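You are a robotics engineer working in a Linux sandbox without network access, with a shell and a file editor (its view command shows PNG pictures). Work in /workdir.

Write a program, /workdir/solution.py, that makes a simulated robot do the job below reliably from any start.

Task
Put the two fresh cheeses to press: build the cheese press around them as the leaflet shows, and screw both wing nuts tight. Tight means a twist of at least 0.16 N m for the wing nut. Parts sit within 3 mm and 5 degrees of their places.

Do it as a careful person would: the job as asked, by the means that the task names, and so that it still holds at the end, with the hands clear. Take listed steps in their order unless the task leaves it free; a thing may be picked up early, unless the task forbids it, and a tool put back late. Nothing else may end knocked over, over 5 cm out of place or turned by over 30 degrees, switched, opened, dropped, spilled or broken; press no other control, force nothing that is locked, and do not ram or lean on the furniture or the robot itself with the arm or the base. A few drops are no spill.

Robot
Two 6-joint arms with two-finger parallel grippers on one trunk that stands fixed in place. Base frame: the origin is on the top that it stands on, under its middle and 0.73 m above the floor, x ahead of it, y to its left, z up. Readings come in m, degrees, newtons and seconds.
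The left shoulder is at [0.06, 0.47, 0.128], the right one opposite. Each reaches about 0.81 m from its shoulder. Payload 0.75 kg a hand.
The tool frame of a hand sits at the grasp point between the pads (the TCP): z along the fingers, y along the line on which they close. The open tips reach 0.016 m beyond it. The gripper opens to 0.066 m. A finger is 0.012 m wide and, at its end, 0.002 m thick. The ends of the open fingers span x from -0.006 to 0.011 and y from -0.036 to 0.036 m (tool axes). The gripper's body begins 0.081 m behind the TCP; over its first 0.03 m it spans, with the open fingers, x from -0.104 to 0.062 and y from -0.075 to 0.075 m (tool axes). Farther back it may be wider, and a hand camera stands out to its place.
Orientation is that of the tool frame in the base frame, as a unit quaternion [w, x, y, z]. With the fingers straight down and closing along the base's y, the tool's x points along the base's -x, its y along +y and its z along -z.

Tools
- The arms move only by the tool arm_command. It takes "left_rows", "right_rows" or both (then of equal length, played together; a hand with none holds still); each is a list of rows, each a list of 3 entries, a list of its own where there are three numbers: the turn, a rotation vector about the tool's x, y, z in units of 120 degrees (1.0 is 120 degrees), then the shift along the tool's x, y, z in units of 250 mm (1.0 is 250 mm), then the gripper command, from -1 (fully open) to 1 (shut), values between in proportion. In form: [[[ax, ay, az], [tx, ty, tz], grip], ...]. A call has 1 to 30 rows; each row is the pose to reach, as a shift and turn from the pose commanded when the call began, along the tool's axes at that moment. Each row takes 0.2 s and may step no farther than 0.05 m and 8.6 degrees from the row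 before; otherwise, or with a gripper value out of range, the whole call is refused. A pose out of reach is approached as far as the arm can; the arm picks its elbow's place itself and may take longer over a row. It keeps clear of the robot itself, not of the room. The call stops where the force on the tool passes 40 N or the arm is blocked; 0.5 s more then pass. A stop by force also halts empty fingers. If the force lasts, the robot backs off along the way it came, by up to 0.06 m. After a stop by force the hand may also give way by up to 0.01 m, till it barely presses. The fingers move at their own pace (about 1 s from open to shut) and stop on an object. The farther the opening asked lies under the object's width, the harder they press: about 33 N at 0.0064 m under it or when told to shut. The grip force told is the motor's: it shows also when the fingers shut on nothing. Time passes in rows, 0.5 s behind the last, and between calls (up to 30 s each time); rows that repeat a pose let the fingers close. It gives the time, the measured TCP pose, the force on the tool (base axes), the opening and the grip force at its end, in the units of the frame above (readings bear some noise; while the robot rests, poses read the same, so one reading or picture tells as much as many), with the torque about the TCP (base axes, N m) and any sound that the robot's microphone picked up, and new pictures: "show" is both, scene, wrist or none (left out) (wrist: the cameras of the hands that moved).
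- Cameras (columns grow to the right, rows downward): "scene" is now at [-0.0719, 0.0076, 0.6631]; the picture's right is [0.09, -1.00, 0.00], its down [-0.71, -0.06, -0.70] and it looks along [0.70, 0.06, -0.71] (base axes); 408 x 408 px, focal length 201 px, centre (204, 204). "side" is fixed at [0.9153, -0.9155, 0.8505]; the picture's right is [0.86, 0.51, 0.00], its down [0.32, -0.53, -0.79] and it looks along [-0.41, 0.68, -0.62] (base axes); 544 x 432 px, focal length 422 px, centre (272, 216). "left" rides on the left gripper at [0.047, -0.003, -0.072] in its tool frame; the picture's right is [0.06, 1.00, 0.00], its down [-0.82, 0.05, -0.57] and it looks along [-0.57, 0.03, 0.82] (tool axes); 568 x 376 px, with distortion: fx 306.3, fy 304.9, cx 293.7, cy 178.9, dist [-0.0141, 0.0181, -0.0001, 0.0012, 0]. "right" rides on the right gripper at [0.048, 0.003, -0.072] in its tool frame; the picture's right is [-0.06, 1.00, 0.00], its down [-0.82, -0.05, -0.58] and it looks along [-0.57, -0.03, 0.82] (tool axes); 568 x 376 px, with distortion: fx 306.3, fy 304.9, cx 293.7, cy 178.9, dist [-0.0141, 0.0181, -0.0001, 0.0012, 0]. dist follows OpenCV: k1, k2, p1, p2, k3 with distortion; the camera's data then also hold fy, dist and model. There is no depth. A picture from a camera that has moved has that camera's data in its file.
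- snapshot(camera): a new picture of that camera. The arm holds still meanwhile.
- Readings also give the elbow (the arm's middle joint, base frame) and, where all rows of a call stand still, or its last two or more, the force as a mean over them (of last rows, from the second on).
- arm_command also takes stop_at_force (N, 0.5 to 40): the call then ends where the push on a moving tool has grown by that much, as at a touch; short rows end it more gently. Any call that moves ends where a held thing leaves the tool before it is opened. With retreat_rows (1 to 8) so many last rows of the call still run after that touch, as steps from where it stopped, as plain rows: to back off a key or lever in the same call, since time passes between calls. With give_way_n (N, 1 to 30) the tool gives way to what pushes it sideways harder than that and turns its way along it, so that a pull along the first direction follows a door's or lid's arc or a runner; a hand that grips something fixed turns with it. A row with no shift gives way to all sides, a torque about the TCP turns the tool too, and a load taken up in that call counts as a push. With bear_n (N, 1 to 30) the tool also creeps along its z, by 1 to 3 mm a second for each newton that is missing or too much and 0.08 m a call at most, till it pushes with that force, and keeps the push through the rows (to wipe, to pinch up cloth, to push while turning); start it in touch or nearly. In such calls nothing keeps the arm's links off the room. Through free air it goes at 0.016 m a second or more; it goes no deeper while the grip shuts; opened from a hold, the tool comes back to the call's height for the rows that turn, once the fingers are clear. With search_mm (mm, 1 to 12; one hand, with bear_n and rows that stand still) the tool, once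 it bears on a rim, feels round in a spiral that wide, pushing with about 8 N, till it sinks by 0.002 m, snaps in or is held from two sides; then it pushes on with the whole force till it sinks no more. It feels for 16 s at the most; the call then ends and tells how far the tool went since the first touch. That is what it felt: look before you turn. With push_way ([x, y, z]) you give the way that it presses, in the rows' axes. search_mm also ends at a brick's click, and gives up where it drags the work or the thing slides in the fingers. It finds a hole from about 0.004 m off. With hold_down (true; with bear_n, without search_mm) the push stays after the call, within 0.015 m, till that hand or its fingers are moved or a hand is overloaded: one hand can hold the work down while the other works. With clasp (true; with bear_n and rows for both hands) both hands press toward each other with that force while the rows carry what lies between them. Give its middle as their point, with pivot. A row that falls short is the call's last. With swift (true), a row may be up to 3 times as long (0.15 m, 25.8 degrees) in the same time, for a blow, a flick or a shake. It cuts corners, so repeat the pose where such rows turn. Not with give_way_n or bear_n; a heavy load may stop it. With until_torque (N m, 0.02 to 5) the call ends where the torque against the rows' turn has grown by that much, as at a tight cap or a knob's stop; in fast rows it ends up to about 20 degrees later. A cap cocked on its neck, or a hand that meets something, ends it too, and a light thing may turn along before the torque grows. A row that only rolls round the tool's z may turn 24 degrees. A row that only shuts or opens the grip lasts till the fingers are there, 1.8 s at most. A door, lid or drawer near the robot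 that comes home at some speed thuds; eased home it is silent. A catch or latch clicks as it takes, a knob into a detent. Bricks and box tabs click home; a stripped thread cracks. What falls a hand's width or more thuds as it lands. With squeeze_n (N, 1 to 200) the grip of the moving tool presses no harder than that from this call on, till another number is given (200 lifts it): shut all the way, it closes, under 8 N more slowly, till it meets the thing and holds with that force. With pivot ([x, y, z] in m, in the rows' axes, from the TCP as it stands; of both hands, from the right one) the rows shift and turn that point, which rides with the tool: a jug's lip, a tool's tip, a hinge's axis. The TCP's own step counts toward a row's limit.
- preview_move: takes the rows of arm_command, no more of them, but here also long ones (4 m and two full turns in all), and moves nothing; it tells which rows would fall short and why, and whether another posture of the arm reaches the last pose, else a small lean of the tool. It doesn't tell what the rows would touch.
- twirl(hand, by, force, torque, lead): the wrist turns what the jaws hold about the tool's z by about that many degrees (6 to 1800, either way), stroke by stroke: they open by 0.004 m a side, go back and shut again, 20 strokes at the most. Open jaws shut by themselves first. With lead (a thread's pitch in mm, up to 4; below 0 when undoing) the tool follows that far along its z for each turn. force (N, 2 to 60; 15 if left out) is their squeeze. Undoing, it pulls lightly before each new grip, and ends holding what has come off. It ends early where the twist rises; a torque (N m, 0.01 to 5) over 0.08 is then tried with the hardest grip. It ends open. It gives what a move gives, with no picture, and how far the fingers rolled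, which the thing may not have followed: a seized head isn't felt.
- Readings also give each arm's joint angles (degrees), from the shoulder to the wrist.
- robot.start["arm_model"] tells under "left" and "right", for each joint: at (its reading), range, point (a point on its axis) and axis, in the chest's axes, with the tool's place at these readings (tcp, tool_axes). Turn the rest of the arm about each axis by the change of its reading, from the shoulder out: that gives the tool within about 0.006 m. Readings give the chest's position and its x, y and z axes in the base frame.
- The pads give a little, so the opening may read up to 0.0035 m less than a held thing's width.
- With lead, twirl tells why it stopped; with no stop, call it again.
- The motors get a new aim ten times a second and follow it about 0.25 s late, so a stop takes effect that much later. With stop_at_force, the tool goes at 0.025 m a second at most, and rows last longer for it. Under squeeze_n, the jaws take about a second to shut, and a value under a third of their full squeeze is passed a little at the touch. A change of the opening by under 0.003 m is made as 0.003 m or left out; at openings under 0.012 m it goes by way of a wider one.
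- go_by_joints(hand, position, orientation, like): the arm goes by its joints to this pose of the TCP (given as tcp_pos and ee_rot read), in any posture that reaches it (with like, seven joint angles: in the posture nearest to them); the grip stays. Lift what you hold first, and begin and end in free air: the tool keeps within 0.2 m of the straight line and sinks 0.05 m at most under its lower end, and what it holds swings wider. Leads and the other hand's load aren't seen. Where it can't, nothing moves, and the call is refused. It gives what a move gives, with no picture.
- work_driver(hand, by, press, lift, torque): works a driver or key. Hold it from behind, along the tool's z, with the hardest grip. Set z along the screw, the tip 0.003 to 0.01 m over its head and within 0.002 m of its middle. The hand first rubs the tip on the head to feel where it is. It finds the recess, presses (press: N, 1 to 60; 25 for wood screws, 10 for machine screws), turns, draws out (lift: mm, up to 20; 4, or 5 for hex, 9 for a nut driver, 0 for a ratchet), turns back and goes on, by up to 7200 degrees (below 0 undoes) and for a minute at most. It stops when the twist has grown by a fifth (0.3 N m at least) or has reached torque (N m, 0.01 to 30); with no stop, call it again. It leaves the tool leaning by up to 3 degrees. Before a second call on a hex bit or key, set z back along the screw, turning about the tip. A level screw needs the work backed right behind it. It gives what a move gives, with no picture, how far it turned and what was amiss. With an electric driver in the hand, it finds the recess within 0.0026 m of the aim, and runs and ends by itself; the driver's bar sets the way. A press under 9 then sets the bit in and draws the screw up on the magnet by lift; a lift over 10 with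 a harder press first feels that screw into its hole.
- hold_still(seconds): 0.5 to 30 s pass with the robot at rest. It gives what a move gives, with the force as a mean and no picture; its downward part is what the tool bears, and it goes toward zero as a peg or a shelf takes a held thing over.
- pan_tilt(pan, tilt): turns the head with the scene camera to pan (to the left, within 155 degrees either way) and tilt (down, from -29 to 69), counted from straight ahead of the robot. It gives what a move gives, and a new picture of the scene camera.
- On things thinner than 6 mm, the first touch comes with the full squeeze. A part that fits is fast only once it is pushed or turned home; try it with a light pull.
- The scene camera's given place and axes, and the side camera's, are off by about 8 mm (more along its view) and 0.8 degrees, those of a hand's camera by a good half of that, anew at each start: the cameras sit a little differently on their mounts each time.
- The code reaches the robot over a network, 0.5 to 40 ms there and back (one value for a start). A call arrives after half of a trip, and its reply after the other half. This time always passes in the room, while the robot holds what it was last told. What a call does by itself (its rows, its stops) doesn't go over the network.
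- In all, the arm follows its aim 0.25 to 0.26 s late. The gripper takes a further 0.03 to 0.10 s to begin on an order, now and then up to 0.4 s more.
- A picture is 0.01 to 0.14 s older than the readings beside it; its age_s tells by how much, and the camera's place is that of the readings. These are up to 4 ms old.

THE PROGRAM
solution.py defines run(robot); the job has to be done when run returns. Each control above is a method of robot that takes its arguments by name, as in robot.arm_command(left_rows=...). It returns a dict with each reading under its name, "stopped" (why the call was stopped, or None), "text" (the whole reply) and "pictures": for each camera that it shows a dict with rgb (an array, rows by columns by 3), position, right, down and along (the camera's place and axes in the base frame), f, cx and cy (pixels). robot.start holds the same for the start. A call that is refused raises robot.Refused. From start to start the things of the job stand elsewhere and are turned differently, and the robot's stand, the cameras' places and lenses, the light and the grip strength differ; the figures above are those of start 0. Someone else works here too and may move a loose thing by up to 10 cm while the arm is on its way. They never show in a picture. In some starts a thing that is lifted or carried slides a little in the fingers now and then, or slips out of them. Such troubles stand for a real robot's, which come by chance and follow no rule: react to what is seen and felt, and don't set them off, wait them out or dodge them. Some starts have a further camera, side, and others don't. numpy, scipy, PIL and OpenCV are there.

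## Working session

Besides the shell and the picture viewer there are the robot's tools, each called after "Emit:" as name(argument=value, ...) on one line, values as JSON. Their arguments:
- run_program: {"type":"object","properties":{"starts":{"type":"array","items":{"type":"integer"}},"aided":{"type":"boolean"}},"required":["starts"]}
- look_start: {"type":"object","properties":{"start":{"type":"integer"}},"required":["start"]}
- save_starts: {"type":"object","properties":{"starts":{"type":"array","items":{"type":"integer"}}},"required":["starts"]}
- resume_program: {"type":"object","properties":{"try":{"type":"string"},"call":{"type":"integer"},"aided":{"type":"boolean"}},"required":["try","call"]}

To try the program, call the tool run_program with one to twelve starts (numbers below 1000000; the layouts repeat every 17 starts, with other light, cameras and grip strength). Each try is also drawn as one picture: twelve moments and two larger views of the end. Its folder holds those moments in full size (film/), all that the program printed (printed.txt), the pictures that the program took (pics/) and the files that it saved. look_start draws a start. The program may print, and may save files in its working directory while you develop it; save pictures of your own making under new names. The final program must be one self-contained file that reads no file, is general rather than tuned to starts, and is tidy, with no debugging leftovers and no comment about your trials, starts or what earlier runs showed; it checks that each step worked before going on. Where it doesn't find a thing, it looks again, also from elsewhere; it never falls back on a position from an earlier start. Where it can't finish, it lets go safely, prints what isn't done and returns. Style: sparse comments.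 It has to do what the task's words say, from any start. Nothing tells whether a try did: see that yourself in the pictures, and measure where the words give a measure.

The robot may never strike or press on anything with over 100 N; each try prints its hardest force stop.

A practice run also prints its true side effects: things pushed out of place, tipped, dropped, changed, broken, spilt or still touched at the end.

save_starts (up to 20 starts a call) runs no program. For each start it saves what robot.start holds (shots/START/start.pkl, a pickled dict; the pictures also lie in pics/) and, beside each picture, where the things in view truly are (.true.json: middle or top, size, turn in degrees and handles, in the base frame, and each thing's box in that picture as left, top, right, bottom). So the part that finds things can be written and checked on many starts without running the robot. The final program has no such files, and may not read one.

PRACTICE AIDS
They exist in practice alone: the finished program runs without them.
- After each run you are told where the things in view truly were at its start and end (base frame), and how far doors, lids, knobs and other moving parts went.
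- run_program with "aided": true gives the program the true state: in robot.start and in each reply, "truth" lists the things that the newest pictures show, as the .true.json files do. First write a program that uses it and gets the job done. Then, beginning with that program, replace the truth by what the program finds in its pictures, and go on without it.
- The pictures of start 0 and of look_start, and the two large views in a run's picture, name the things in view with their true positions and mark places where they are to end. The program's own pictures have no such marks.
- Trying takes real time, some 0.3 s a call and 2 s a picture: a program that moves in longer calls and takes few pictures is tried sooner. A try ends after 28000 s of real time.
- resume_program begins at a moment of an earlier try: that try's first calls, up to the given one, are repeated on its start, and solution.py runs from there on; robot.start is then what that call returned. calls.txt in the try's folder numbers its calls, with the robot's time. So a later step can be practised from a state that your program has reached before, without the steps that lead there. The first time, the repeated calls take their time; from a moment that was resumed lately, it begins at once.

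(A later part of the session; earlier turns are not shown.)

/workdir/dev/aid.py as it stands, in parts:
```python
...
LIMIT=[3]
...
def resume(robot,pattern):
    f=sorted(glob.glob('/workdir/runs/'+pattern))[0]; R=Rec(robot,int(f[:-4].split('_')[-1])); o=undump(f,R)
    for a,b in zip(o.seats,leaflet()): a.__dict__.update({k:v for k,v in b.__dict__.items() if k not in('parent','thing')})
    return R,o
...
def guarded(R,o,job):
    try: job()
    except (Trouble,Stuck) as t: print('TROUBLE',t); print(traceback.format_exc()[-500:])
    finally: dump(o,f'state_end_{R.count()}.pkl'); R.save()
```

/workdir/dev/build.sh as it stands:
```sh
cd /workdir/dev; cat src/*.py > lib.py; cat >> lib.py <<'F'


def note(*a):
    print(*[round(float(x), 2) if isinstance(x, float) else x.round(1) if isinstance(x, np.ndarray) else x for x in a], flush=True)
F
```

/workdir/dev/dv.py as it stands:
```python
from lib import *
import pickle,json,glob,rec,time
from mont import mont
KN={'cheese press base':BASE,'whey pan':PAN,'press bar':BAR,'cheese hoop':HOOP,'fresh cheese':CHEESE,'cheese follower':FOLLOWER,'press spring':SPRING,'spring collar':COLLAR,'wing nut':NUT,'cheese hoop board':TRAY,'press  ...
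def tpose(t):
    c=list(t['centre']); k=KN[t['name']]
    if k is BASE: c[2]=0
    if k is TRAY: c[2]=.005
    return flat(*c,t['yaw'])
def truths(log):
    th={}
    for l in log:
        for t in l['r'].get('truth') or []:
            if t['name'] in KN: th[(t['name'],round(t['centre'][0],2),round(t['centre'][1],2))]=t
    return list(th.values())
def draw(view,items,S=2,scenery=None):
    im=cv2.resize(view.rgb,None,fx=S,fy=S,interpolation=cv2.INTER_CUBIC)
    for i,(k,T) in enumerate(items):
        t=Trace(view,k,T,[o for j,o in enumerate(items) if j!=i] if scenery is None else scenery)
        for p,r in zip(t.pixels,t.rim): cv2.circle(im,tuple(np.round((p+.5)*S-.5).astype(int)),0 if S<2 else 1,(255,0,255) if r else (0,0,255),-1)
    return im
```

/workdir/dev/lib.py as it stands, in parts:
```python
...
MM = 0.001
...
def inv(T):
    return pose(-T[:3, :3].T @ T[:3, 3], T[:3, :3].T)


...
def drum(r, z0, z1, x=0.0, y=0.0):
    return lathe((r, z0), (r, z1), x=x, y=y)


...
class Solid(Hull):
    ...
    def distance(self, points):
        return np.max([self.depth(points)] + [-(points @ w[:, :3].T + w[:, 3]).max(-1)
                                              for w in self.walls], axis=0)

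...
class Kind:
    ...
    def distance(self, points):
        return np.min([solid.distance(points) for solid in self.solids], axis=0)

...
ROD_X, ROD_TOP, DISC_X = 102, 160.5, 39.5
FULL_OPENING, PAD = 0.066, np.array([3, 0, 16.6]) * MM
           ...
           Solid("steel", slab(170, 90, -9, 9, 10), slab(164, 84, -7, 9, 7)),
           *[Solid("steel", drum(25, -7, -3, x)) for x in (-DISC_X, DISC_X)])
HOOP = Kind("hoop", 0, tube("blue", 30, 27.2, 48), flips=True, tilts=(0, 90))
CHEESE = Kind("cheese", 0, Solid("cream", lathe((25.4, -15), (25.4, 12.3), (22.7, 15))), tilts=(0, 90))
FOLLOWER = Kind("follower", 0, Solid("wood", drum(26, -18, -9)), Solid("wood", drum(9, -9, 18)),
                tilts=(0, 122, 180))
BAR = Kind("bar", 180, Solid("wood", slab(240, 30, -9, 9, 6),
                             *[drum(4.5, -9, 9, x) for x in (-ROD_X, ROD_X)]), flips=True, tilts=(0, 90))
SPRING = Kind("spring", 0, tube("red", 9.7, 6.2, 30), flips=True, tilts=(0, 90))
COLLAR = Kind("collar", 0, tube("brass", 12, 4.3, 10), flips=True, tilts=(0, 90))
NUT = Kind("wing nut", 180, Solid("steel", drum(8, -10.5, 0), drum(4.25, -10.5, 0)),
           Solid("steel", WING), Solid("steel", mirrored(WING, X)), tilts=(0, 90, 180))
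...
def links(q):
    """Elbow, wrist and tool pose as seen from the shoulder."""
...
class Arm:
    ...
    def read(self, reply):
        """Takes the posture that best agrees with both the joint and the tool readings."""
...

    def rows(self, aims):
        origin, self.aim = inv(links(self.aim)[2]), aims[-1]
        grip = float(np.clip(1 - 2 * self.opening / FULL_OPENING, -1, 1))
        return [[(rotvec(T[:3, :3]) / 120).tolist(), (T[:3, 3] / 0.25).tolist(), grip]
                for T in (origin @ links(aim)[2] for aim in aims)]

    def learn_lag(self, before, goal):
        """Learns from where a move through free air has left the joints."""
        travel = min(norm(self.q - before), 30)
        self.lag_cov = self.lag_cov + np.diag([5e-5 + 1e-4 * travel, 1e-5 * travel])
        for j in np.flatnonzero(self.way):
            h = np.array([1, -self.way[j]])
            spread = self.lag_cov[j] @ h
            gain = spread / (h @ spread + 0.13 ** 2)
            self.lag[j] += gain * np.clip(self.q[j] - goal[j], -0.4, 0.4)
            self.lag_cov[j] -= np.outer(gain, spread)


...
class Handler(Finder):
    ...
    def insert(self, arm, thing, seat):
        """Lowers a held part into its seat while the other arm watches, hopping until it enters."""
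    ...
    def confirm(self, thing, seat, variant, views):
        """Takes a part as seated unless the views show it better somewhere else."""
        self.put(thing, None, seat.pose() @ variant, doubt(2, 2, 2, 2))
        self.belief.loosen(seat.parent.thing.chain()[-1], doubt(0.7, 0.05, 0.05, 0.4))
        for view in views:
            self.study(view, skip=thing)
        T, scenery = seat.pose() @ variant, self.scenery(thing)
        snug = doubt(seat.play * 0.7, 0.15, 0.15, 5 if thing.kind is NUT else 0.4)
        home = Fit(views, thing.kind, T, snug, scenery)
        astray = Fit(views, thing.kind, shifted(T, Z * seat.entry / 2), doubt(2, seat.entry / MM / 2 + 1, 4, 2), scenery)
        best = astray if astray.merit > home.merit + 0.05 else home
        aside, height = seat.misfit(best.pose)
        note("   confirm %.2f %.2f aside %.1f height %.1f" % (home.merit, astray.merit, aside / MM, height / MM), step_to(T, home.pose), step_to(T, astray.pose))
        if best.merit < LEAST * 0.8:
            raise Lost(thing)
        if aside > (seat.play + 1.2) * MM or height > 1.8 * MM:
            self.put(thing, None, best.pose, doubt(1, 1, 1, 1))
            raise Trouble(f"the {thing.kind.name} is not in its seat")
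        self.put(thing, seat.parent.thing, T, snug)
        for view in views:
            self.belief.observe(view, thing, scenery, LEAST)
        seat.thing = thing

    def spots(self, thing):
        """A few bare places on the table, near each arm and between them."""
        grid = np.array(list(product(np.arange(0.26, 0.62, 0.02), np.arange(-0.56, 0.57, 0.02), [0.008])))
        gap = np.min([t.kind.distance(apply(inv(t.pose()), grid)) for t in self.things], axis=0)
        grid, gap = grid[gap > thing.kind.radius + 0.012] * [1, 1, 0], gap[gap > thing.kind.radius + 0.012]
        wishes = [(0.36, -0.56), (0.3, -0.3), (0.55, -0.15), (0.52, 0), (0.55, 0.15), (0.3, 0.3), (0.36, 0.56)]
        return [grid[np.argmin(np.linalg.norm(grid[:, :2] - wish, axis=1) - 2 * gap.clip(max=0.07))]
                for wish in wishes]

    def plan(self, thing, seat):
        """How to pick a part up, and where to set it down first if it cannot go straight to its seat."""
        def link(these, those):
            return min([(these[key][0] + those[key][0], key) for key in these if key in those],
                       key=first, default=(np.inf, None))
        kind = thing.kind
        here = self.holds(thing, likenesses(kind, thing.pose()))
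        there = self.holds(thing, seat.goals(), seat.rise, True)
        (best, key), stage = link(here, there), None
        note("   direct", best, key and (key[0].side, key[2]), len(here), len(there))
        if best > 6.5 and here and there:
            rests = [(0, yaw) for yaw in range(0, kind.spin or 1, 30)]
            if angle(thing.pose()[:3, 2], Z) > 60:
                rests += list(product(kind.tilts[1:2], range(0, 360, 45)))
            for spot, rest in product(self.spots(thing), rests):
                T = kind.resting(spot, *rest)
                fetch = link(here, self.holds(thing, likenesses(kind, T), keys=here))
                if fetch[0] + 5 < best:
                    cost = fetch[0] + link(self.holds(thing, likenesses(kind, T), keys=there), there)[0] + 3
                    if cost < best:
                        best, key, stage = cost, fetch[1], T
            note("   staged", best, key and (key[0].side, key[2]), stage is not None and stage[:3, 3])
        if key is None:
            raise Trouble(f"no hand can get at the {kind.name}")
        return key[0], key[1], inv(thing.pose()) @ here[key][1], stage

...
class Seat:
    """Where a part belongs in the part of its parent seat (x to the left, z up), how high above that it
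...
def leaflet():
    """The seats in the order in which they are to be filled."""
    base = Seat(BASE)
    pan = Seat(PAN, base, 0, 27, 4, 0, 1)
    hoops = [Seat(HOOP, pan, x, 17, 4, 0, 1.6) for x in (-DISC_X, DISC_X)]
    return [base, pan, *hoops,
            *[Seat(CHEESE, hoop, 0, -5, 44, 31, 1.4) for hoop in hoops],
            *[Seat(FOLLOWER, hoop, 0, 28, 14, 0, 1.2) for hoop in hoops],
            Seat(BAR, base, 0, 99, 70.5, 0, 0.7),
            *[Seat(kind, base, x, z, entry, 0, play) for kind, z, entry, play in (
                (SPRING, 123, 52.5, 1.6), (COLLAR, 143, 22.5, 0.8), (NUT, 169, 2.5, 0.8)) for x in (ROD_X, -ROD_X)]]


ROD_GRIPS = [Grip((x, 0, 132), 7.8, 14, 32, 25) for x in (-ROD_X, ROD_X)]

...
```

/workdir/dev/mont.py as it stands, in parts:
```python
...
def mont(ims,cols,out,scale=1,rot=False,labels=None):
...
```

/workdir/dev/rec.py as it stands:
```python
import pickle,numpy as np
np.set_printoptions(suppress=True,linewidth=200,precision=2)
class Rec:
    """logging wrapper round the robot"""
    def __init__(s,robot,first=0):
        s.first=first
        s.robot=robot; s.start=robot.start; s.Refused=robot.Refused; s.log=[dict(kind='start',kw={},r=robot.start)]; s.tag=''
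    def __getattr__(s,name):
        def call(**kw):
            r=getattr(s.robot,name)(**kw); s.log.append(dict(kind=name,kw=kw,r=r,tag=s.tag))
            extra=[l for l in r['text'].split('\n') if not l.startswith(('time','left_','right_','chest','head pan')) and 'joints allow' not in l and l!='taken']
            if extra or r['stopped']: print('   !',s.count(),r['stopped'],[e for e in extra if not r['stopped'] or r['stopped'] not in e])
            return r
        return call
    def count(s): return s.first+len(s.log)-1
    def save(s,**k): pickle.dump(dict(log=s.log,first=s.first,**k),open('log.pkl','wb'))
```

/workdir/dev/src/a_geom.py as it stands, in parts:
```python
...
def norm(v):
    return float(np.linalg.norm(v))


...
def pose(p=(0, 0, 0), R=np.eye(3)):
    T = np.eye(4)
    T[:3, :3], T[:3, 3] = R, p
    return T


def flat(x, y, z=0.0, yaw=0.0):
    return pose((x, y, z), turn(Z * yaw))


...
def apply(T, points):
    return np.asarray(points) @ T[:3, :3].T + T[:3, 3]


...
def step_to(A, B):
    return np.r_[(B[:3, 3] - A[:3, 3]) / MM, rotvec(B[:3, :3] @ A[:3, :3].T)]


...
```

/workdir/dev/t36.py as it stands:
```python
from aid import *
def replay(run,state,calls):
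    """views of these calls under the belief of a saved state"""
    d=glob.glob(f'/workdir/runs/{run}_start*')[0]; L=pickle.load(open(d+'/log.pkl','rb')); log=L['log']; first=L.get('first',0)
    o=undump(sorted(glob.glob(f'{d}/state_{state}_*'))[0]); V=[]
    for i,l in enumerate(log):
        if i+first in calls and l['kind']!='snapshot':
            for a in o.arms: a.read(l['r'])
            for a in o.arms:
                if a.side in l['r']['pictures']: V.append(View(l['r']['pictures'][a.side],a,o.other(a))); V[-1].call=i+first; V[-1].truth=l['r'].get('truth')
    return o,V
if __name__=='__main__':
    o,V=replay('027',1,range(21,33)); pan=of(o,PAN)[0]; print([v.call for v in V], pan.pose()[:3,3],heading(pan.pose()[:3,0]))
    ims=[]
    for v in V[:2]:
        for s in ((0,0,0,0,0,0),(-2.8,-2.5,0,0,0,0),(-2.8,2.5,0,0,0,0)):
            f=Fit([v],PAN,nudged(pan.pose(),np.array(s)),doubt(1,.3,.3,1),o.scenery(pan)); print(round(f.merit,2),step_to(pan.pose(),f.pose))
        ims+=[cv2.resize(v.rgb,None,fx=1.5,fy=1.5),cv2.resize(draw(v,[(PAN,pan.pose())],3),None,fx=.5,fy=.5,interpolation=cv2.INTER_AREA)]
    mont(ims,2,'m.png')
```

```bash
cd /workdir/dev; python - <<'E'
import re
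def sub(f,a,b):
    s=open(f).read(); assert s.count(a)==1,(f,a,s.count(a)); open(f,'w').write(s.replace(a,b))
open('ed.py','w').write('''def sub(f,a,b):
    f='/workdir/dev/src/'+[n for n in __import__('os').listdir('/workdir/dev/src') if n.startswith(f)][0]
    s=open(f).read(); assert s.count(a)==1,(f,a,s.count(a)); open(f,'w').write(s.replace(a,b))
def cut(f,a,b,new):
    """replace from a up to (not including) b"""
    f='/workdir/dev/src/'+[n for n in __import__('os').listdir('/workdir/dev/src') if n.startswith(f)][0]
    s=open(f).read(); assert s.count(a)==1,(f,a,s.count(a)); i=s.index(a); j=s.index(b,i+len(a)) if b else len(s); open(f,'w').write(s[:i]+new+s[j:])
''')
from ed import *
sub('c_','drum(25, -7, -3, x)','drum(25, -7, -2, x)')
cut('d_','    def rows(self, aims):','    def learn_lag','''    def rows(self, aims):
        """The rows for these aims; an aim that is too far for one row is followed late."""
        origin, rows = inv(links(self.aim)[2]), [np.zeros(6)]
        for aim in aims:
            for share in np.arange(1, 0, -0.05):
                q = self.aim + share * (aim - self.aim)
                row = step_to(np.eye(4), origin @ links(q)[2])
                if norm((row - rows[-1])[:3]) < 49 and norm((row - rows[-1])[3:]) < 8.5:
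                    break
            self.aim, rows = q, rows + [row]
        grip = float(np.clip(1 - 2 * self.opening / FULL_OPENING, -1, 1))
        return [[(row[3:] / 120).tolist(), (row[:3] / 250).tolist(), grip] for row in rows[1:]]

''')
cut('i_','    def spots(self, thing):','    def plan(','''    def spots(self, thing):
        """A few bare places on the table, near each arm and between them."""
        size = thing.kind.radius
        grid = np.array(list(product(np.arange(0.22, 0.65 - size, 0.02), np.arange(size - 0.52, 0.52 - size, 0.02),
                                     [0.008])))
        gap = np.min([t.kind.distance(apply(inv(t.pose()), grid)) for t in self.things if t is not thing], axis=0)
        grid, gap = grid[gap > size + 0.012] * [1, 1, 0], gap[gap > size + 0.012]
        wishes = [(0.3, -0.45), (0.3, -0.28), (0.55, -0.15), (0.52, 0), (0.55, 0.15), (0.3, 0.28), (0.3, 0.45)]
        return [grid[np.argmin(np.linalg.norm(grid[:, :2] - wish, axis=1) - 2 * gap.clip(max=0.07))]
                for wish in wishes if len(grid)]

''')
cut('j_','    hoops = [Seat(HOOP','ROD_GRIPS = ','''    hoops = [Seat(HOOP, pan, x, 19, 3, 0, 1.6) for x in (-DISC_X, DISC_X)]
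    return [base, pan, *hoops,
            *[Seat(CHEESE, hoop, 0, -6, 45, 32, 1.4) for hoop in hoops],
            *[Seat(FOLLOWER, hoop, 0, 27, 15, 0, 1.2) for hoop in hoops],
            Seat(BAR, base, 0, 100, 69.5, 0, 0.7),
            *[Seat(kind, base, x, z, entry, 0, play) for kind, z, entry, play in (
                (SPRING, 124, 51.5, 1.6), (COLLAR, 144, 21.5, 0.8), (NUT, 169, 2.5, 0.8)) for x in (ROD_X, -ROD_X)]]


''')
E
bash build.sh
cat > /workdir/solution.py <<'E'
import sys; sys.path.insert(0,'/workdir/dev')
from aid import *
def run(robot):
    R,o=resume(robot,'029_start106/state_2_*')
    LIMIT[0]=1
    guarded(R,o,o.build)
E
```

```text
(no output)
```

Emit:
resume_program(try="029_start106", call=45, aided=true)

```text
start 106: the program ran to its end; ended at 335 s after 94 calls; force stops 0; side effects: none; picture: runs/030_start106/film.png
truly, at the start (base frame, m): cheese press base middle [0.431, -0.056, 0.08], turned 114.0 degrees; whey pan middle [0.451, -0.408, 0.019], turned -173.0 degrees; press bar middle [0.49, -0.277, 0.019], turned -173.0 degrees; cheese hoop middle [0.641, 0.12, 0.032], turned -159.0 degrees; fresh cheese middle [0.548, 0.187, 0.025], turned -144.0 degrees; cheese follower middle [0.427, 0.2, 0.028], turned 90.0 degrees; press spring middle [0.63, -0.431, 0.025], turned 97.0 degrees; spring collar middle [0.624, -0.381, 0.015], turned 97.0 degrees; cheese hoop middle [0.681, 0.357, 0.03], turned 114.0 degrees; fresh cheese middle [0.533, 0.365, 0.025], turned -134.0 degrees; cheese follower middle [0.474, 0.276, 0.028], turned 154.0 degrees; press spring middle [0.53, -0.496, 0.009], turned 10.0 degrees; spring collar middle [0.572, -0.388, 0.015], turned 97.0 degrees; wing nut middle [0.592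, -0.482, 0.008], turned 58.0 degrees; wing nut middle [0.566, -0.336, 0.021], turned 97.0 degrees; leaflet middle [0.183, 0.002, 0.133], turned 97.0 degrees
truly, at the end (base frame, m): cheese press base middle [0.392, -0.022, 0.08], turned 90.0 degrees; whey pan middle [0.393, -0.023, 0.027], turned -90.0 degrees; press bar middle [0.49, -0.277, 0.019], turned -173.0 degrees; cheese hoop middle [0.392, -0.063, 0.046], turned 171.0 degrees; fresh cheese middle [0.391, -0.063, 0.041], turned -103.0 degrees; cheese follower middle [0.427, 0.2, 0.028], turned 90.0 degrees; press spring middle [0.63, -0.431, 0.025], turned 97.0 degrees; spring collar middle [0.624, -0.381, 0.015], turned 97.0 degrees; cheese hoop middle [0.393, 0.017, 0.046], turned 147.0 degrees; fresh cheese middle [0.533, 0.365, 0.025], turned -134.0 degrees; cheese follower middle [0.474, 0.276, 0.028], turned 154.0 degrees; press spring middle [0.53, -0.496, 0.009], turned 10.0 degrees; spring collar middle [0.572, -0.388, 0.015], turned 97.0 degrees; wing nut middle [0.592, -0.482, 0.008], turned 58.0 degrees; wing nut middle [0.566, -0.336, 0.021], turned 97.0 degrees; leaflet middle [0.183, 0.002, 0.133], turned 97.0 degrees
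     look right {'base': 0.77, ' pan': 0.78, 'hoop': 0.86} [ 0.3 -0.1  6.4  0.1  0.2  0.3]
      look left {'base': 0.96, ' pan': 0.69, 'hoop': 0.79} [ 0.2 -0.2  6.4  0.1  0.1  0.3]
   hover [-0.3 -0.3  3.  -0.3  0.   0.2] [-64.  36.  72.  30.  63.  96.]
   probe 0.0 [ 0.5 -0.3 -3.5 -0.  -0.3 -0.2]
      look left {'base': 0.96, ' pan': 0.73, 'hoop': 0.8} [ 0.3 -0.3 -2.9  0.  -0.1 -0.1]
      look right {'base': 0.77, ' pan': 0.83, 'hoop': 0.85} [ 0.4 -0.2 -2.9  0.  -0.1 -0.2]
   aside 0.4 above -1.4
   confirm 0.81 0.81 aside 0.5 height 0.1 [ 0.5 -0.2 -0.   0.1 -0.2  0. ] [ 0.5 -0.2 -0.1  0.1 -0.2  0. ]
   took 110s cpu 9s
== 4 cheese call 96
   direct 2.42 ('left', -30) 11 17
   approach 0.97 [ 0.2 -0.1  0.1 -0.2 -0.3  0.4]
   approach 0.96 [ 0.2 -0.2  0.2  0.3 -0.3  0.4]
   width 49.5
      shifted cheese 0.79 0.92 [ 1.  -0.4 -0.3 -2.5 -7.4 -1.3]
   hold 0.94
   picked [ 0.4 -0.9  0.4  5.8  4.   4.9]
   hold 0.80
      look right {'base': 0.8, ' pan': 0.88, 'hoop': 0.73, 'eese': -0.42} [0.1 1.9 6.9 0.3 0.1 0.1]
      look left {'base': 0.94, ' pan': 0.93, 'hoop': -0.0, 'eese': 0.85} [0.1 1.9 6.9 0.1 0.1 0.1]
   hover [-0.3  0.5  4.5  0.2  0.1  0.1] [-60.  39.  59.   8.  57. 141.]
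   probe 0 [-0.2 -0.9 -5.7  0.1  0.2 -0.1]
      look left {'base': 0.92, ' pan': 0.92, 'hoop': 0.83, 'eese': 0.77} [-0.1 -0.6 -5.8  0.1  0.4 -0.2]
      look right {'base': 0.82, ' pan': 0.74, 'hoop': 0.72, 'eese': 0.42} [-0.2 -0.7 -5.9  0.   0.6 -0.3]
   aside 0.8 above -2.6
   down  [ 1.1 -0.4 35.1 -0.  -0.1  0.2]
   confirm 0.56 0.63 aside 2.8 height 2.8 [-2.5  1.1 -0.2 -0.1  0.   0. ] [-2.7  0.8  0.6 -5.  -0.5 -0. ]
   RECOVER the cheese is not in its seat
   direct 6.52 ('left', 20) 1 17
   staged 6.52 ('left', 20) False
      shifted cheese 0.69 0.83 [ 2.2 -2.7 -2.4 -2.5  1.9 -1.4]
   approach 0.85 [ 2.5 -3.2 -3.1 -2.6  2.1 -1.4]
      shifted cheese 0.87 0.93 [ 1.  -1.3  0.3  5.2  1.2 -3.1]
   approach 0.94 [ 3.7 -4.8 -2.9  3.5  3.8 -4.4]
TROUBLE dev limit: the cheese has moved
self.advance(seat), lambda: seat.thing, f"put a {seat.kind.name} in its place")
    ~~~~~~~~~~~~^^^^^^^^^^^^^^^^^^^^^^^^^^^^^^^^^^^^^^^^^^^^^^^^^^^^^^^^^^^^^^^^^^^^^^^^^^^^^^^^^^^^^^^^
  File "/workdir/dev/lib.py", line 1685, in persist
    self.recover(trouble)
    ~~~~~~~~~~~~^^^^^^^^^
  File "/workdir/dev/aid.py", line 21, in recover
    if s.troubles>LIMIT[0]: raise Stuck(f'dev limit: {t}')
                            ^^^^^^^^^^^^^^^^^^^^^^^^^^^^^^
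lib.Stuck: dev limit: the cheese has moved
```

```bash
cd /workdir/dev; export OMP_NUM_THREADS=1 OPENBLAS_NUM_THREADS=1; head -40 ../runs/030_start106/printed.txt; cat > t44.py <<'E'
from t36 import *
o,V=replay('030','end',range(108,140))
print([(v.call,v.arm.side) for v in V])
h=o.seats[2].thing; T=h.pose()@flat(0,0,-.005)
ims=[cv2.resize(draw(v,[(CHEESE,T)],2,[(HOOP,h.pose())]),None,fx=.5,fy=.5,interpolation=cv2.INTER_AREA) for v in V[-9:]]
mont(ims,3,'m.png')
E
python t44.py
```

```text
== 2 hoop call 45
   direct 4.05 ('left', -40) 11 11
   approach 0.90 [-0.1 -0.4  0.3 -0.1  0.1 -0. ]
   approach 0.84 [ 0.1 -0.4  0.4 -0.1  0.   0. ]
   width 59.4
   hold 0.48
   picked [-1.9  0.5  3.7 -0.8 -1.7 -0.7]
      shifted hoop 0.33 0.71 [-0.5  1.1  4.8 -0.6 -2.  -0.3]
   hold 0.71
      look right {'base': 0.61, ' pan': 0.62, 'hoop': 0.76} [-0.5  1.5  7.   0.4 -0.   0.2]
      look left {'base': 0.96, ' pan': 0.64, 'hoop': 0.68} [-0.5  1.5  6.9  0.3 -0.1  0.2]
   hover [-0.  -0.7  2.9 -0.3  0.1 -0.1] [-62.  34.  79.  22.  29. 143.]
   probe 0 [ 0.  -0.4 -3.7 -0.4 -0.3 -0.3]
      look left {'base': 0.91, ' pan': 0.6, 'hoop': 0.72} [-0.1  0.1 -3.6 -0.1 -0.1 -0.2]
      look right {'base': 0.64, ' pan': 0.61, 'hoop': 0.69} [-0.   0.  -3.6 -0.1 -0.1 -0.2]
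   aside 0.1 above -2.0
   confirm 0.74 0.74 aside 0.2 height -0.0 [ 0.1 -0.1 -0.2 -0.1 -0.2 -0. ] [ 0.1 -0.2 -0.2 -0.1 -0.3  0. ]
   took 80s cpu 7s
== 3 hoop call 69
   direct 4.1 ('left', -30) 14 8
      shifted hoop 0.48 0.88 [ 0.   1.1  0.2  3.1 -2.8 -3.3]
   approach 0.88 [-0.   1.   0.1  3.1 -2.8 -3.3]
   approach 0.76 [ 0.4  1.   0.2  3.1 -3.  -3.2]
   width 59.1
   hold 0.75
   picked [ 0.1 -0.3 -0.1 -0.1  0.1 -0.1]
   hold 0.68
      look right {'base': 0.77, ' pan': 0.78, 'hoop': 0.86} [ 0.3 -0.1  6.4  0.1  0.2  0.3]
      look left {'base': 0.96, ' pan': 0.69, 'hoop': 0.79} [ 0.2 -0.2  6.4  0.1  0.1  0.3]
   hover [-0.3 -0.3  3.  -0.3  0.   0.2] [-64.  36.  72.  30.  63.  96.]
   probe 0.0 [ 0.5 -0.3 -3.5 -0.  -0.3 -0.2]
      look left {'base': 0.96, ' pan': 0.73, 'hoop': 0.8} [ 0.3 -0.3 -2.9  0.  -0.1 -0.1]
      look right {'base': 0.77, ' pan': 0.83, 'hoop': 0.85} [ 0.4 -0.2 -2.9  0.  -0.1 -0.2]
   aside 0.4 above -1.4
   confirm 0.81 0.81 aside 0.5 height 0.1 [ 0.5 -0.2 -0.   0.1 -0.2  0. ] [ 0.5 -0.2 -0.1  0.1 -0.2  0. ]
   took 110s cpu 9s
== 4 cheese call 96
   direct 2.42 ('left', -30) 11 17
   approach 0.97 [ 0.2 -0.1  0.1 -0.2 -0.3  0.4]
   approach 0.96 [ 0.2 -0.2  0.2  0.3 -0.3  0.4]
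[(108, 'left'), (111, 'left'), (113, 'right'), (114, 'left'), (120, 'left'), (121, 'right'), (124, 'left'), (125, 'left'), (126, 'right'), (138, 'left'), (139, 'left')]
```

View /workdir/dev/m.png

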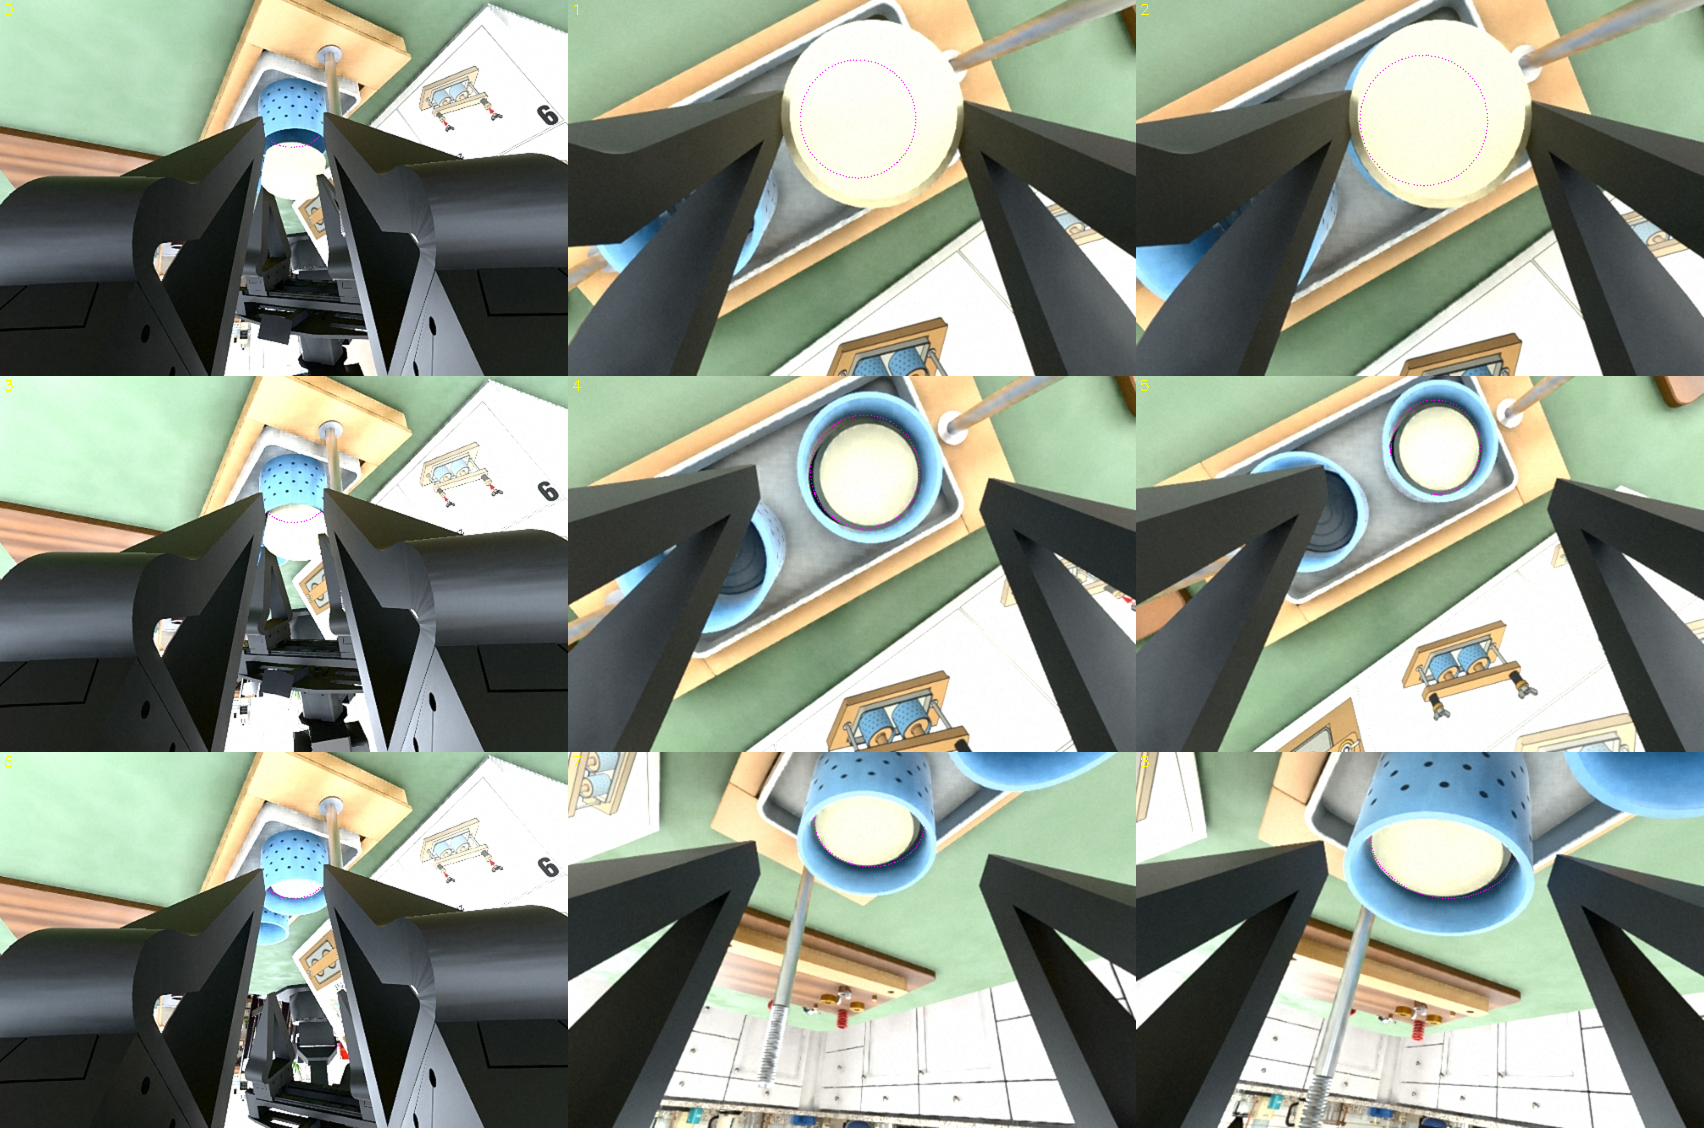

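```bash
cd /workdir/dev; python - <<'E'
from ed import *
sub('c_','drum(25, -7, -2, x)','drum(25, -7, -1, x)')
cut('j_','    hoops = [Seat(HOOP','ROD_GRIPS = ','''    hoops = [Seat(HOOP, pan, x, 19, 4, 0, 1.6) for x in (-DISC_X, DISC_X)]
    return [base, pan, *hoops,
            *[Seat(CHEESE, hoop, 0, -5, 44, 31, 1.4) for hoop in hoops],
            *[Seat(FOLLOWER, hoop, 0, 28, 14, 0, 1.2) for hoop in hoops],
            Seat(BAR, base, 0, 101, 68.5, 0, 0.7),
            *[Seat(kind, base, x, z, entry, 0, play) for kind, z, entry, play in (
                (SPRING, 125, 50.5, 1.6), (COLLAR, 145, 20.5, 0.8), (NUT, 169, 2.5, 0.8)) for x in (ROD_X, -ROD_X)]]


''')
sub('i_','''        if aside > (seat.play + 1.2) * MM or height > 1.8 * MM:''','''        shade = 4 * (thing.kind is CHEESE)  # its rim is hard to see in the hoop
        if aside > (seat.play + 1.2 + shade) * MM or height > (1.8 + shade) * MM:''')
E
bash build.sh
cat > /workdir/solution.py <<'E'
import sys; sys.path.insert(0,'/workdir/dev')
from aid import *
def run(robot):
    R,o=resume(robot,'030_start106/state_4_*')
    LIMIT[0]=1
    guarded(R,o,o.build)
E
```

```text
(no output)
```

Emit:
resume_program(try="030_start106", call=96, aided=true)

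```text
start 106: the program ran to its end; ended at 930 s after 290 calls; force stops 0; side effects: none; picture: runs/031_start106/film.png
truly, at the start (base frame, m): cheese press base middle [0.431, -0.056, 0.08], turned 114.0 degrees; whey pan middle [0.451, -0.408, 0.019], turned -173.0 degrees; press bar middle [0.49, -0.277, 0.019], turned -173.0 degrees; cheese hoop middle [0.641, 0.12, 0.032], turned -159.0 degrees; fresh cheese middle [0.548, 0.187, 0.025], turned -144.0 degrees; cheese follower middle [0.427, 0.2, 0.028], turned 90.0 degrees; press spring middle [0.63, -0.431, 0.025], turned 97.0 degrees; spring collar middle [0.624, -0.381, 0.015], turned 97.0 degrees; cheese hoop middle [0.681, 0.357, 0.03], turned 114.0 degrees; fresh cheese middle [0.533, 0.365, 0.025], turned -134.0 degrees; cheese follower middle [0.474, 0.276, 0.028], turned 154.0 degrees; press spring middle [0.53, -0.496, 0.009], turned 10.0 degrees; spring collar middle [0.572, -0.388, 0.015], turned 97.0 degrees; wing nut middle [0.592, -0.482, 0.008], turned 58.0 degrees; wing nut middle [0.566, -0.336, 0.021], turned 97.0 degrees; leaflet middle [0.183, 0.002, 0.133], turned 97.0 degrees
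truly, at the end (base frame, m): cheese press base middle [0.393, -0.022, 0.08], turned 90.0 degrees; whey pan middle [0.393, -0.023, 0.027], turned -90.0 degrees; press bar middle [0.393, -0.021, 0.101], turned -90.0 degrees; cheese hoop middle [0.394, -0.063, 0.046], turned 172.0 degrees; fresh cheese middle [0.393, -0.063, 0.041], turned -97.0 degrees; cheese follower middle [0.394, -0.064, 0.074], turned 118.0 degrees; press spring middle [0.392, 0.08, 0.125], turned 142.0 degrees; spring collar middle [0.394, -0.124, 0.145], turned 67.0 degrees; cheese hoop middle [0.393, 0.017, 0.046], turned 147.0 degrees; fresh cheese middle [0.392, 0.019, 0.041], turned -12.0 degrees; cheese follower middle [0.394, 0.016, 0.074], turned -144.0 degrees; press spring middle [0.394, -0.125, 0.125], turned 165.0 degrees; spring collar middle [0.392, 0.08, 0.145], turned 113.0 degrees; wing nut middle [0.592, -0.482, 0.008], turned 58.0 degrees; wing nut middle [0.392, 0.08, 0.169], turned 165.0 degrees; leaflet middle [0.183, 0.002, 0.133], turned 97.0 degrees
left {'base': 0.83, 'bar': 0.73, ' pan': 0.87, 'hoop': 0.67, 'ower': -0.0, 'eese': -0.0, 'ring': 0.64, 'llar': 0.72} [-0.2 -0.2 -6.6  0.1 -0.8  0.1]
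   aside 0.3 above -3.5
   down  [ 0.2  0.  -0.2  0.1 -0.2  0. ]
   confirm 0.75 0.75 aside 0.1 height -0.2 [-0.   0.1 -0.2 -0.  -0.  -0. ] [ 0.   0.1 -0.6 -0.2 -1.1  0. ]
   took 81s cpu 7s
== 13 wing nut call 337
   direct inf None 6 28
   staged 6.91 ('right', 10) [ 0.3 -0.5  0. ]
   approach 0.77 [-0. -0.  0. -0. -0.  0.]
   approach 0.77 [-0.  -0.   0.1 -0.1 -0.   0. ]
   width 39.9
   hold 0.82
   picked [ 0.4 -0.2 -0.8 -0.2 -0.3 -0.4]
   hold 0.80
   set down 0.67 [-1.1  0.   0.3  0.  -0.  -0.1]
   direct 2.73 ('right', -40) 11 28
   approach 0.75 [-0.1  0.  -0.   0.   0.1  0.1]
   approach 0.63 [-0.  -0.   0.   0.1  0.  -0. ]
   width 39.9
   hold 0.75
   picked [-0.1  0.  -0.2 -0.2 -0.2 -0.1]
   hold 0.76
      look left {'base': 0.7, 'bar': 0.53, ' pan': 0.84, 'hoop': 0.54, 'ower': 0.81, 'eese': -0.0, ' nut': 0.56, 'ring': 0.92, 'llar': 0.66} [-0.8 -1.   6.3 -0.1  0.3  0.1]
      look right {'base': 0.92, 'bar': 0.91, ' pan': 0.97, 'hoop': 0.84, 'ower': 0.78, 'eese': -0.0, ' nut': 0.76, 'ring': -0.0, 'llar': 0.8} [-0.8 -1.1  6.2 -0.1  0.4  0.1]
   hover [-0.2 -0.7  3.2 -0.2 -0.1 -0. ] [ 55.  32.  60.  17.  50. 154.]
   probe 0.0 [ 0.1  0.  -2.5  0.1 -0.1  0.1]
      look right {'base': 0.96, 'bar': 0.9, ' pan': 0.96, 'hoop': 0.81, 'ower': 0.74, 'eese': -0.0, ' nut': 0.75, 'ring': -0.0, 'llar': 0.77} [-0.4 -0.5 -2.7  0.2  0.4  0.3]
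      look left {'base': 0.8, 'bar': 0.63, ' pan': 0.9, 'hoop': 0.54, 'ower': 0.79, 'eese': -0.0, ' nut': 0.67, 'ring': 0.9, 'llar': 0.72} [-0.5 -0.4 -2.6  0.1  0.2  0.3]
   aside 0.6 above -1.3
   confirm 0.72 0.72 aside 0.7 height 0.0 [-0.5 -0.5  0.   0.1 -0.   0.2] [-0.5 -0.5  0.   0.3 -0.3  0.1]
   took 129s cpu 8s
== 14 wing nut call 381
   direct inf None 0 26
   RECOVER no hand can get at the wing nut
   direct inf None 0 26
TROUBLE dev limit: no hand can get at the wing nut
e(seat), lambda: seat.thing, f"put a {seat.kind.name} in its place")
    ~~~~~~~~~~~~^^^^^^^^^^^^^^^^^^^^^^^^^^^^^^^^^^^^^^^^^^^^^^^^^^^^^^^^^^^^^^^^^^^^^^^^^^^^^^^^^^^^^^^^
  File "/workdir/dev/lib.py", line 1686, in persist
    self.recover(trouble)
    ~~~~~~~~~~~~^^^^^^^^^
  File "/workdir/dev/aid.py", line 21, in recover
    if s.troubles>LIMIT[0]: raise Stuck(f'dev limit: {t}')
                            ^^^^^^^^^^^^^^^^^^^^^^^^^^^^^^
lib.Stuck: dev limit: no hand can get at the wing nut
```

```bash
cd /workdir; grep -v "look\|approach\|hold " runs/031_start106/printed.txt | cut -c1-120 | head -120
```

```text
== 4 cheese call 96
   direct 2.42 ('left', -30) 11 17
   width 49.5
      shifted cheese 0.78 0.91 [ 1.  -0.6 -0.1 -2.3 -7.7 -1.4]
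   picked [ 0.6 -0.9  0.4  6.   3.9  5. ]
   hover [-0.1  1.1  5.1  0.1 -0.   0.1] [-60.  39.  59.   8.  56. 140.]
   probe 0 [ 0.3 -0.6 -6.1  0.1  0.3  0.2]
   aside 0.9 above -3.1
   down  [ 1.1  0.2 32.2  0.   0.2  0.1]
   confirm 0.60 0.60 aside 1.5 height -0.2 [-0.8  1.2 -0.3 -0.  -0.1  0. ] [-1.2  0.8 -0.4 -2.5  1.2 -0. ]
   took 92s cpu 7s
== 5 cheese call 126
   direct 2.35 ('left', -30) 13 21
   width 49.2
      shifted cheese 0.77 0.92 [ 0.5 -0.6 -0.9 -5.5 -5.8 -1.5]
   picked [ 0.  -0.7  1.   6.   4.   5. ]
   hover [-0.2  0.2  2.7 -0.   0.2  0. ] [-63.  35.  66.  26.  69.  85.]
   probe 0 [-0.1 -0.6 -7.2 -0.1  0.2  0.2]
   aside 0.7 above -4.3
   down  [ 0.8 -1.2 31.8 -0.1 -0.2  0.1]
   confirm 0.37 0.66 aside 4.0 height 1.6 [-1.6 -1.9  0.2 -0.1 -0.  -0. ] [-1.2  3.8 -2.3  3.3  8.2  0. ]
   took 86s cpu 7s
== 6 follower call 151
   direct 2.1 ('left', -30) 12 23
   width 16.8
   picked [ 1.6  0.3 -0.3  1.3 -3.8  0.7]
   hover [ 0.5  0.5  3.6  0.1 -0.2  0.1] [-63.  35.  68.  20.  47. 136.]
   probe 0 [ 0.5  0.1 -4.2  0.  -0.1 -0.1]
   aside 0.4 above -1.3
   down  [ 0.4 -2.4  2.6 -0.4 -0.1  0.1]
   confirm 0.65 0.64 aside 0.5 height -0.0 [ 0.  -0.5 -0.1  0.3  0.1 -0. ] [ 0.  -0.5 -0.3  0.4  0.1 -0. ]
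   took 93s cpu 8s
== 7 follower call 179
   direct 1.61 ('left', -20) 13 24
   width 16.8
   picked [ 0.7 -0.1 -0.3 -0.1 -0.1 -0. ]
   hover [-0.2  0.3  3.2  0.2  0.1  0. ] [-60.  32.  68.  17.  66. 124.]
   probe 0 [-0.1  0.5 -6.4  0.1  0.1  0.2]
   aside 0.2 above -3.9
   down  [ 0.7 -0.5  0.4 -0.4 -0.3 -0. ]
   confirm 0.67 0.75 aside 0.7 height -3.2 [ 0.2 -0.7 -0.4 -0.6 -0.3 -0. ] [ 0.3 -0.6 -3.5  0.3  0.3 -0. ]
   took 86s cpu 8s
== 8 bar call 205
   direct 2.57 ('right', 20) 9 4
   width 29.4
   picked [ 0.3 -0.3 -0.2  0.  -0.2 -0.2]
   hover [ 0.1 -0.3  4.  -0.  -0.1 -0.1] [ 49.  31.  55.  13.  79. -41.]
   probe 0 [-0.8 -0.1 -9.  -0.1  0.3 -0.1]
   aside 1.2 above -5.5
   down  [ 0.2  0.4  1.2 -0.1  0.  -0. ]
   confirm 0.81 0.82 aside 0.3 height -0.2 [ 0.   0.3 -0.3 -0.1 -0.1 -0. ] [ 0.1  0.3 -0.6  0.  -0.3 -0. ]
   took 85s cpu 4s
== 9 spring call 232
   direct 2.85 ('right', -40) 14 36
   width 19.1
   picked [-0.4 -0.1  0.7  0.  -0.1  0. ]
   hover [ 0.4 -0.2  4.8  0.  -0.1 -0. ] [ 53.  34.  55.  21.  56. 145.]
   probe 0 [ 0.9  0.2 -5.1  0.2 -0.2 -0.2]
   aside 0.9 above -2.5
   down  [-0.2 -0.1 -0.2  0.1  0.  -0.1]
   confirm 0.69 0.78 aside 0.4 height -1.2 [-0.1 -0.9  0.2  0.3 -0.   0. ] [ 0.1  0.4 -2.   4.6 -0.7 -0. ]
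   took 87s cpu 8s
== 10 spring call 259
   direct 3.27 ('right', -50) 19 36
      shifted spring 0.73 0.81 [-0.4  2.3  0.  -4.7 -0.8 -0.4]
   width 18.5
   picked [ 0.3 -0.3 -1.   0.1 -1.   0.1]
   hover [ 0.2 -0.6  3.2 -0.  -0.1 -0.2] [26. 22. 81. 51. 84. 77.]
   probe 0 [-0.6 -0.1 -7.  -0.  -0.2 -0.1]
   aside 0.8 above -4.0
   down  [ 0.3 -0.1 -1.5  0.1  0.1 -0.3]
   confirm 0.62 0.74 aside 1.6 height -1.7 [ 0.8 -0.4 -0.2 -0.  -0.   0. ] [ 1.2 -1.1 -1.8  0.  -0.3  0. ]
   took 89s cpu 8s
== 11 collar call 285
   direct 3.33 ('right', -40) 11 39
   width 22.8
      shifted collar 0.8 0.89 [-0.2  0.9 -2.3  6.4 -1.2 -0.2]
   picked [-0.9 -0.4  2.2  0.7  6.4  0.8]
   hover [-0.2 -0.2  2.9 -0.   0.2 -0.1] [ 54.  40.  44.  17.  67. 144.]
   probe 0.0 [-0.6  0.3 -8.   0.1  0.3 -0.1]
   aside 0.5 above -4.8
   down  [-0.4 -0.  -0.8  0.2  0.1 -0.1]
   confirm 0.68 0.70 aside 0.8 height -0.0 [-0.3 -0.7 -0.   0.   0.1  0. ] [-0.5 -0.4 -0.1  3.7  2.9 -0. ]
   took 79s cpu 7s
== 12 collar call 309
   direct 1.81 ('right', -10) 11 37
   width 23.1
   picked [ 0.2 -0.2 -0.3 -1.3 -1.3 -0.2]
   hover [-0.4 -0.1  3.3  0.   0.  -0.1] [  49.   18.   74.   -5.   80. -140.]
   probe 0 [-0.2 -0.1 -6.2 -0.1 -0.   0.1]
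   aside 0.3 above -3.5
   down  [ 0.2  0.  -0.2  0.1 -0.2  0. ]
   confirm 0.75 0.75 aside 0.1 height -0.2 [-0.   0.1 -0.2 -0.  -0.  -0. ] [ 0.   0.1 -0.6 -0.2 -1.1  0. ]
   took 81s cpu 7s
== 13 wing nut call 337
   direct inf None 6 28
   staged 6.91 ('right', 10) [ 0.3 -0.5  0. ]
   width 39.9
   picked [ 0.4 -0.2 -0.8 -0.2 -0.3 -0.4]
   set down 0.67 [-1.1  0.   0.3  0.  -0.  -0.1]
   direct 2.73 ('right', -40) 11 28
   width 39.9
   picked [-0.1  0.  -0.2 -0.2 -0.2 -0.1]
   hover [-0.2 -0.7  3.2 -0.2 -0.1 -0. ] [ 55.  32.  60.  17.  50. 154.]
   probe 0.0 [ 0.1  0.  -2.5  0.1 -0.1  0.1]
   aside 0.6 above -1.3
   confirm 0.72 0.72 aside 0.7 height 0.0 [-0.5 -0.5  0.   0.1 -0.   0.2] [-0.5 -0.5  0.   0.3 -0.3  0.1]
   took 129s cpu 8s
== 14 wing nut call 381
   direct inf None 0 26
   RECOVER no hand can get at the wing nut
   direct inf None 0 26
TROUBLE dev limit: no hand can get at the wing nut
e(seat), lambda: seat.thing, f"put a {seat.kind.name} in its place")
    ~~~~~~~~~~~~^^^^^^^^^^^^^^^^^^^^^^^^^^^^^^^^^^^^^^^^^^^^^^^^^^^^^^^^^^^^^^^^^^^^^^^^^^^^^^^^^^^^^^^^
  File "/workdir/dev/lib.py", line 1686, in persist
    self.recover(trouble)
    ~~~~~~~~~~~~^^^^^^^^^
  File "/workdir/dev/aid.py", line 21, in recover
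    if s.troubles>LIMIT[0]: raise Stuck(f'dev limit: {t}')
```

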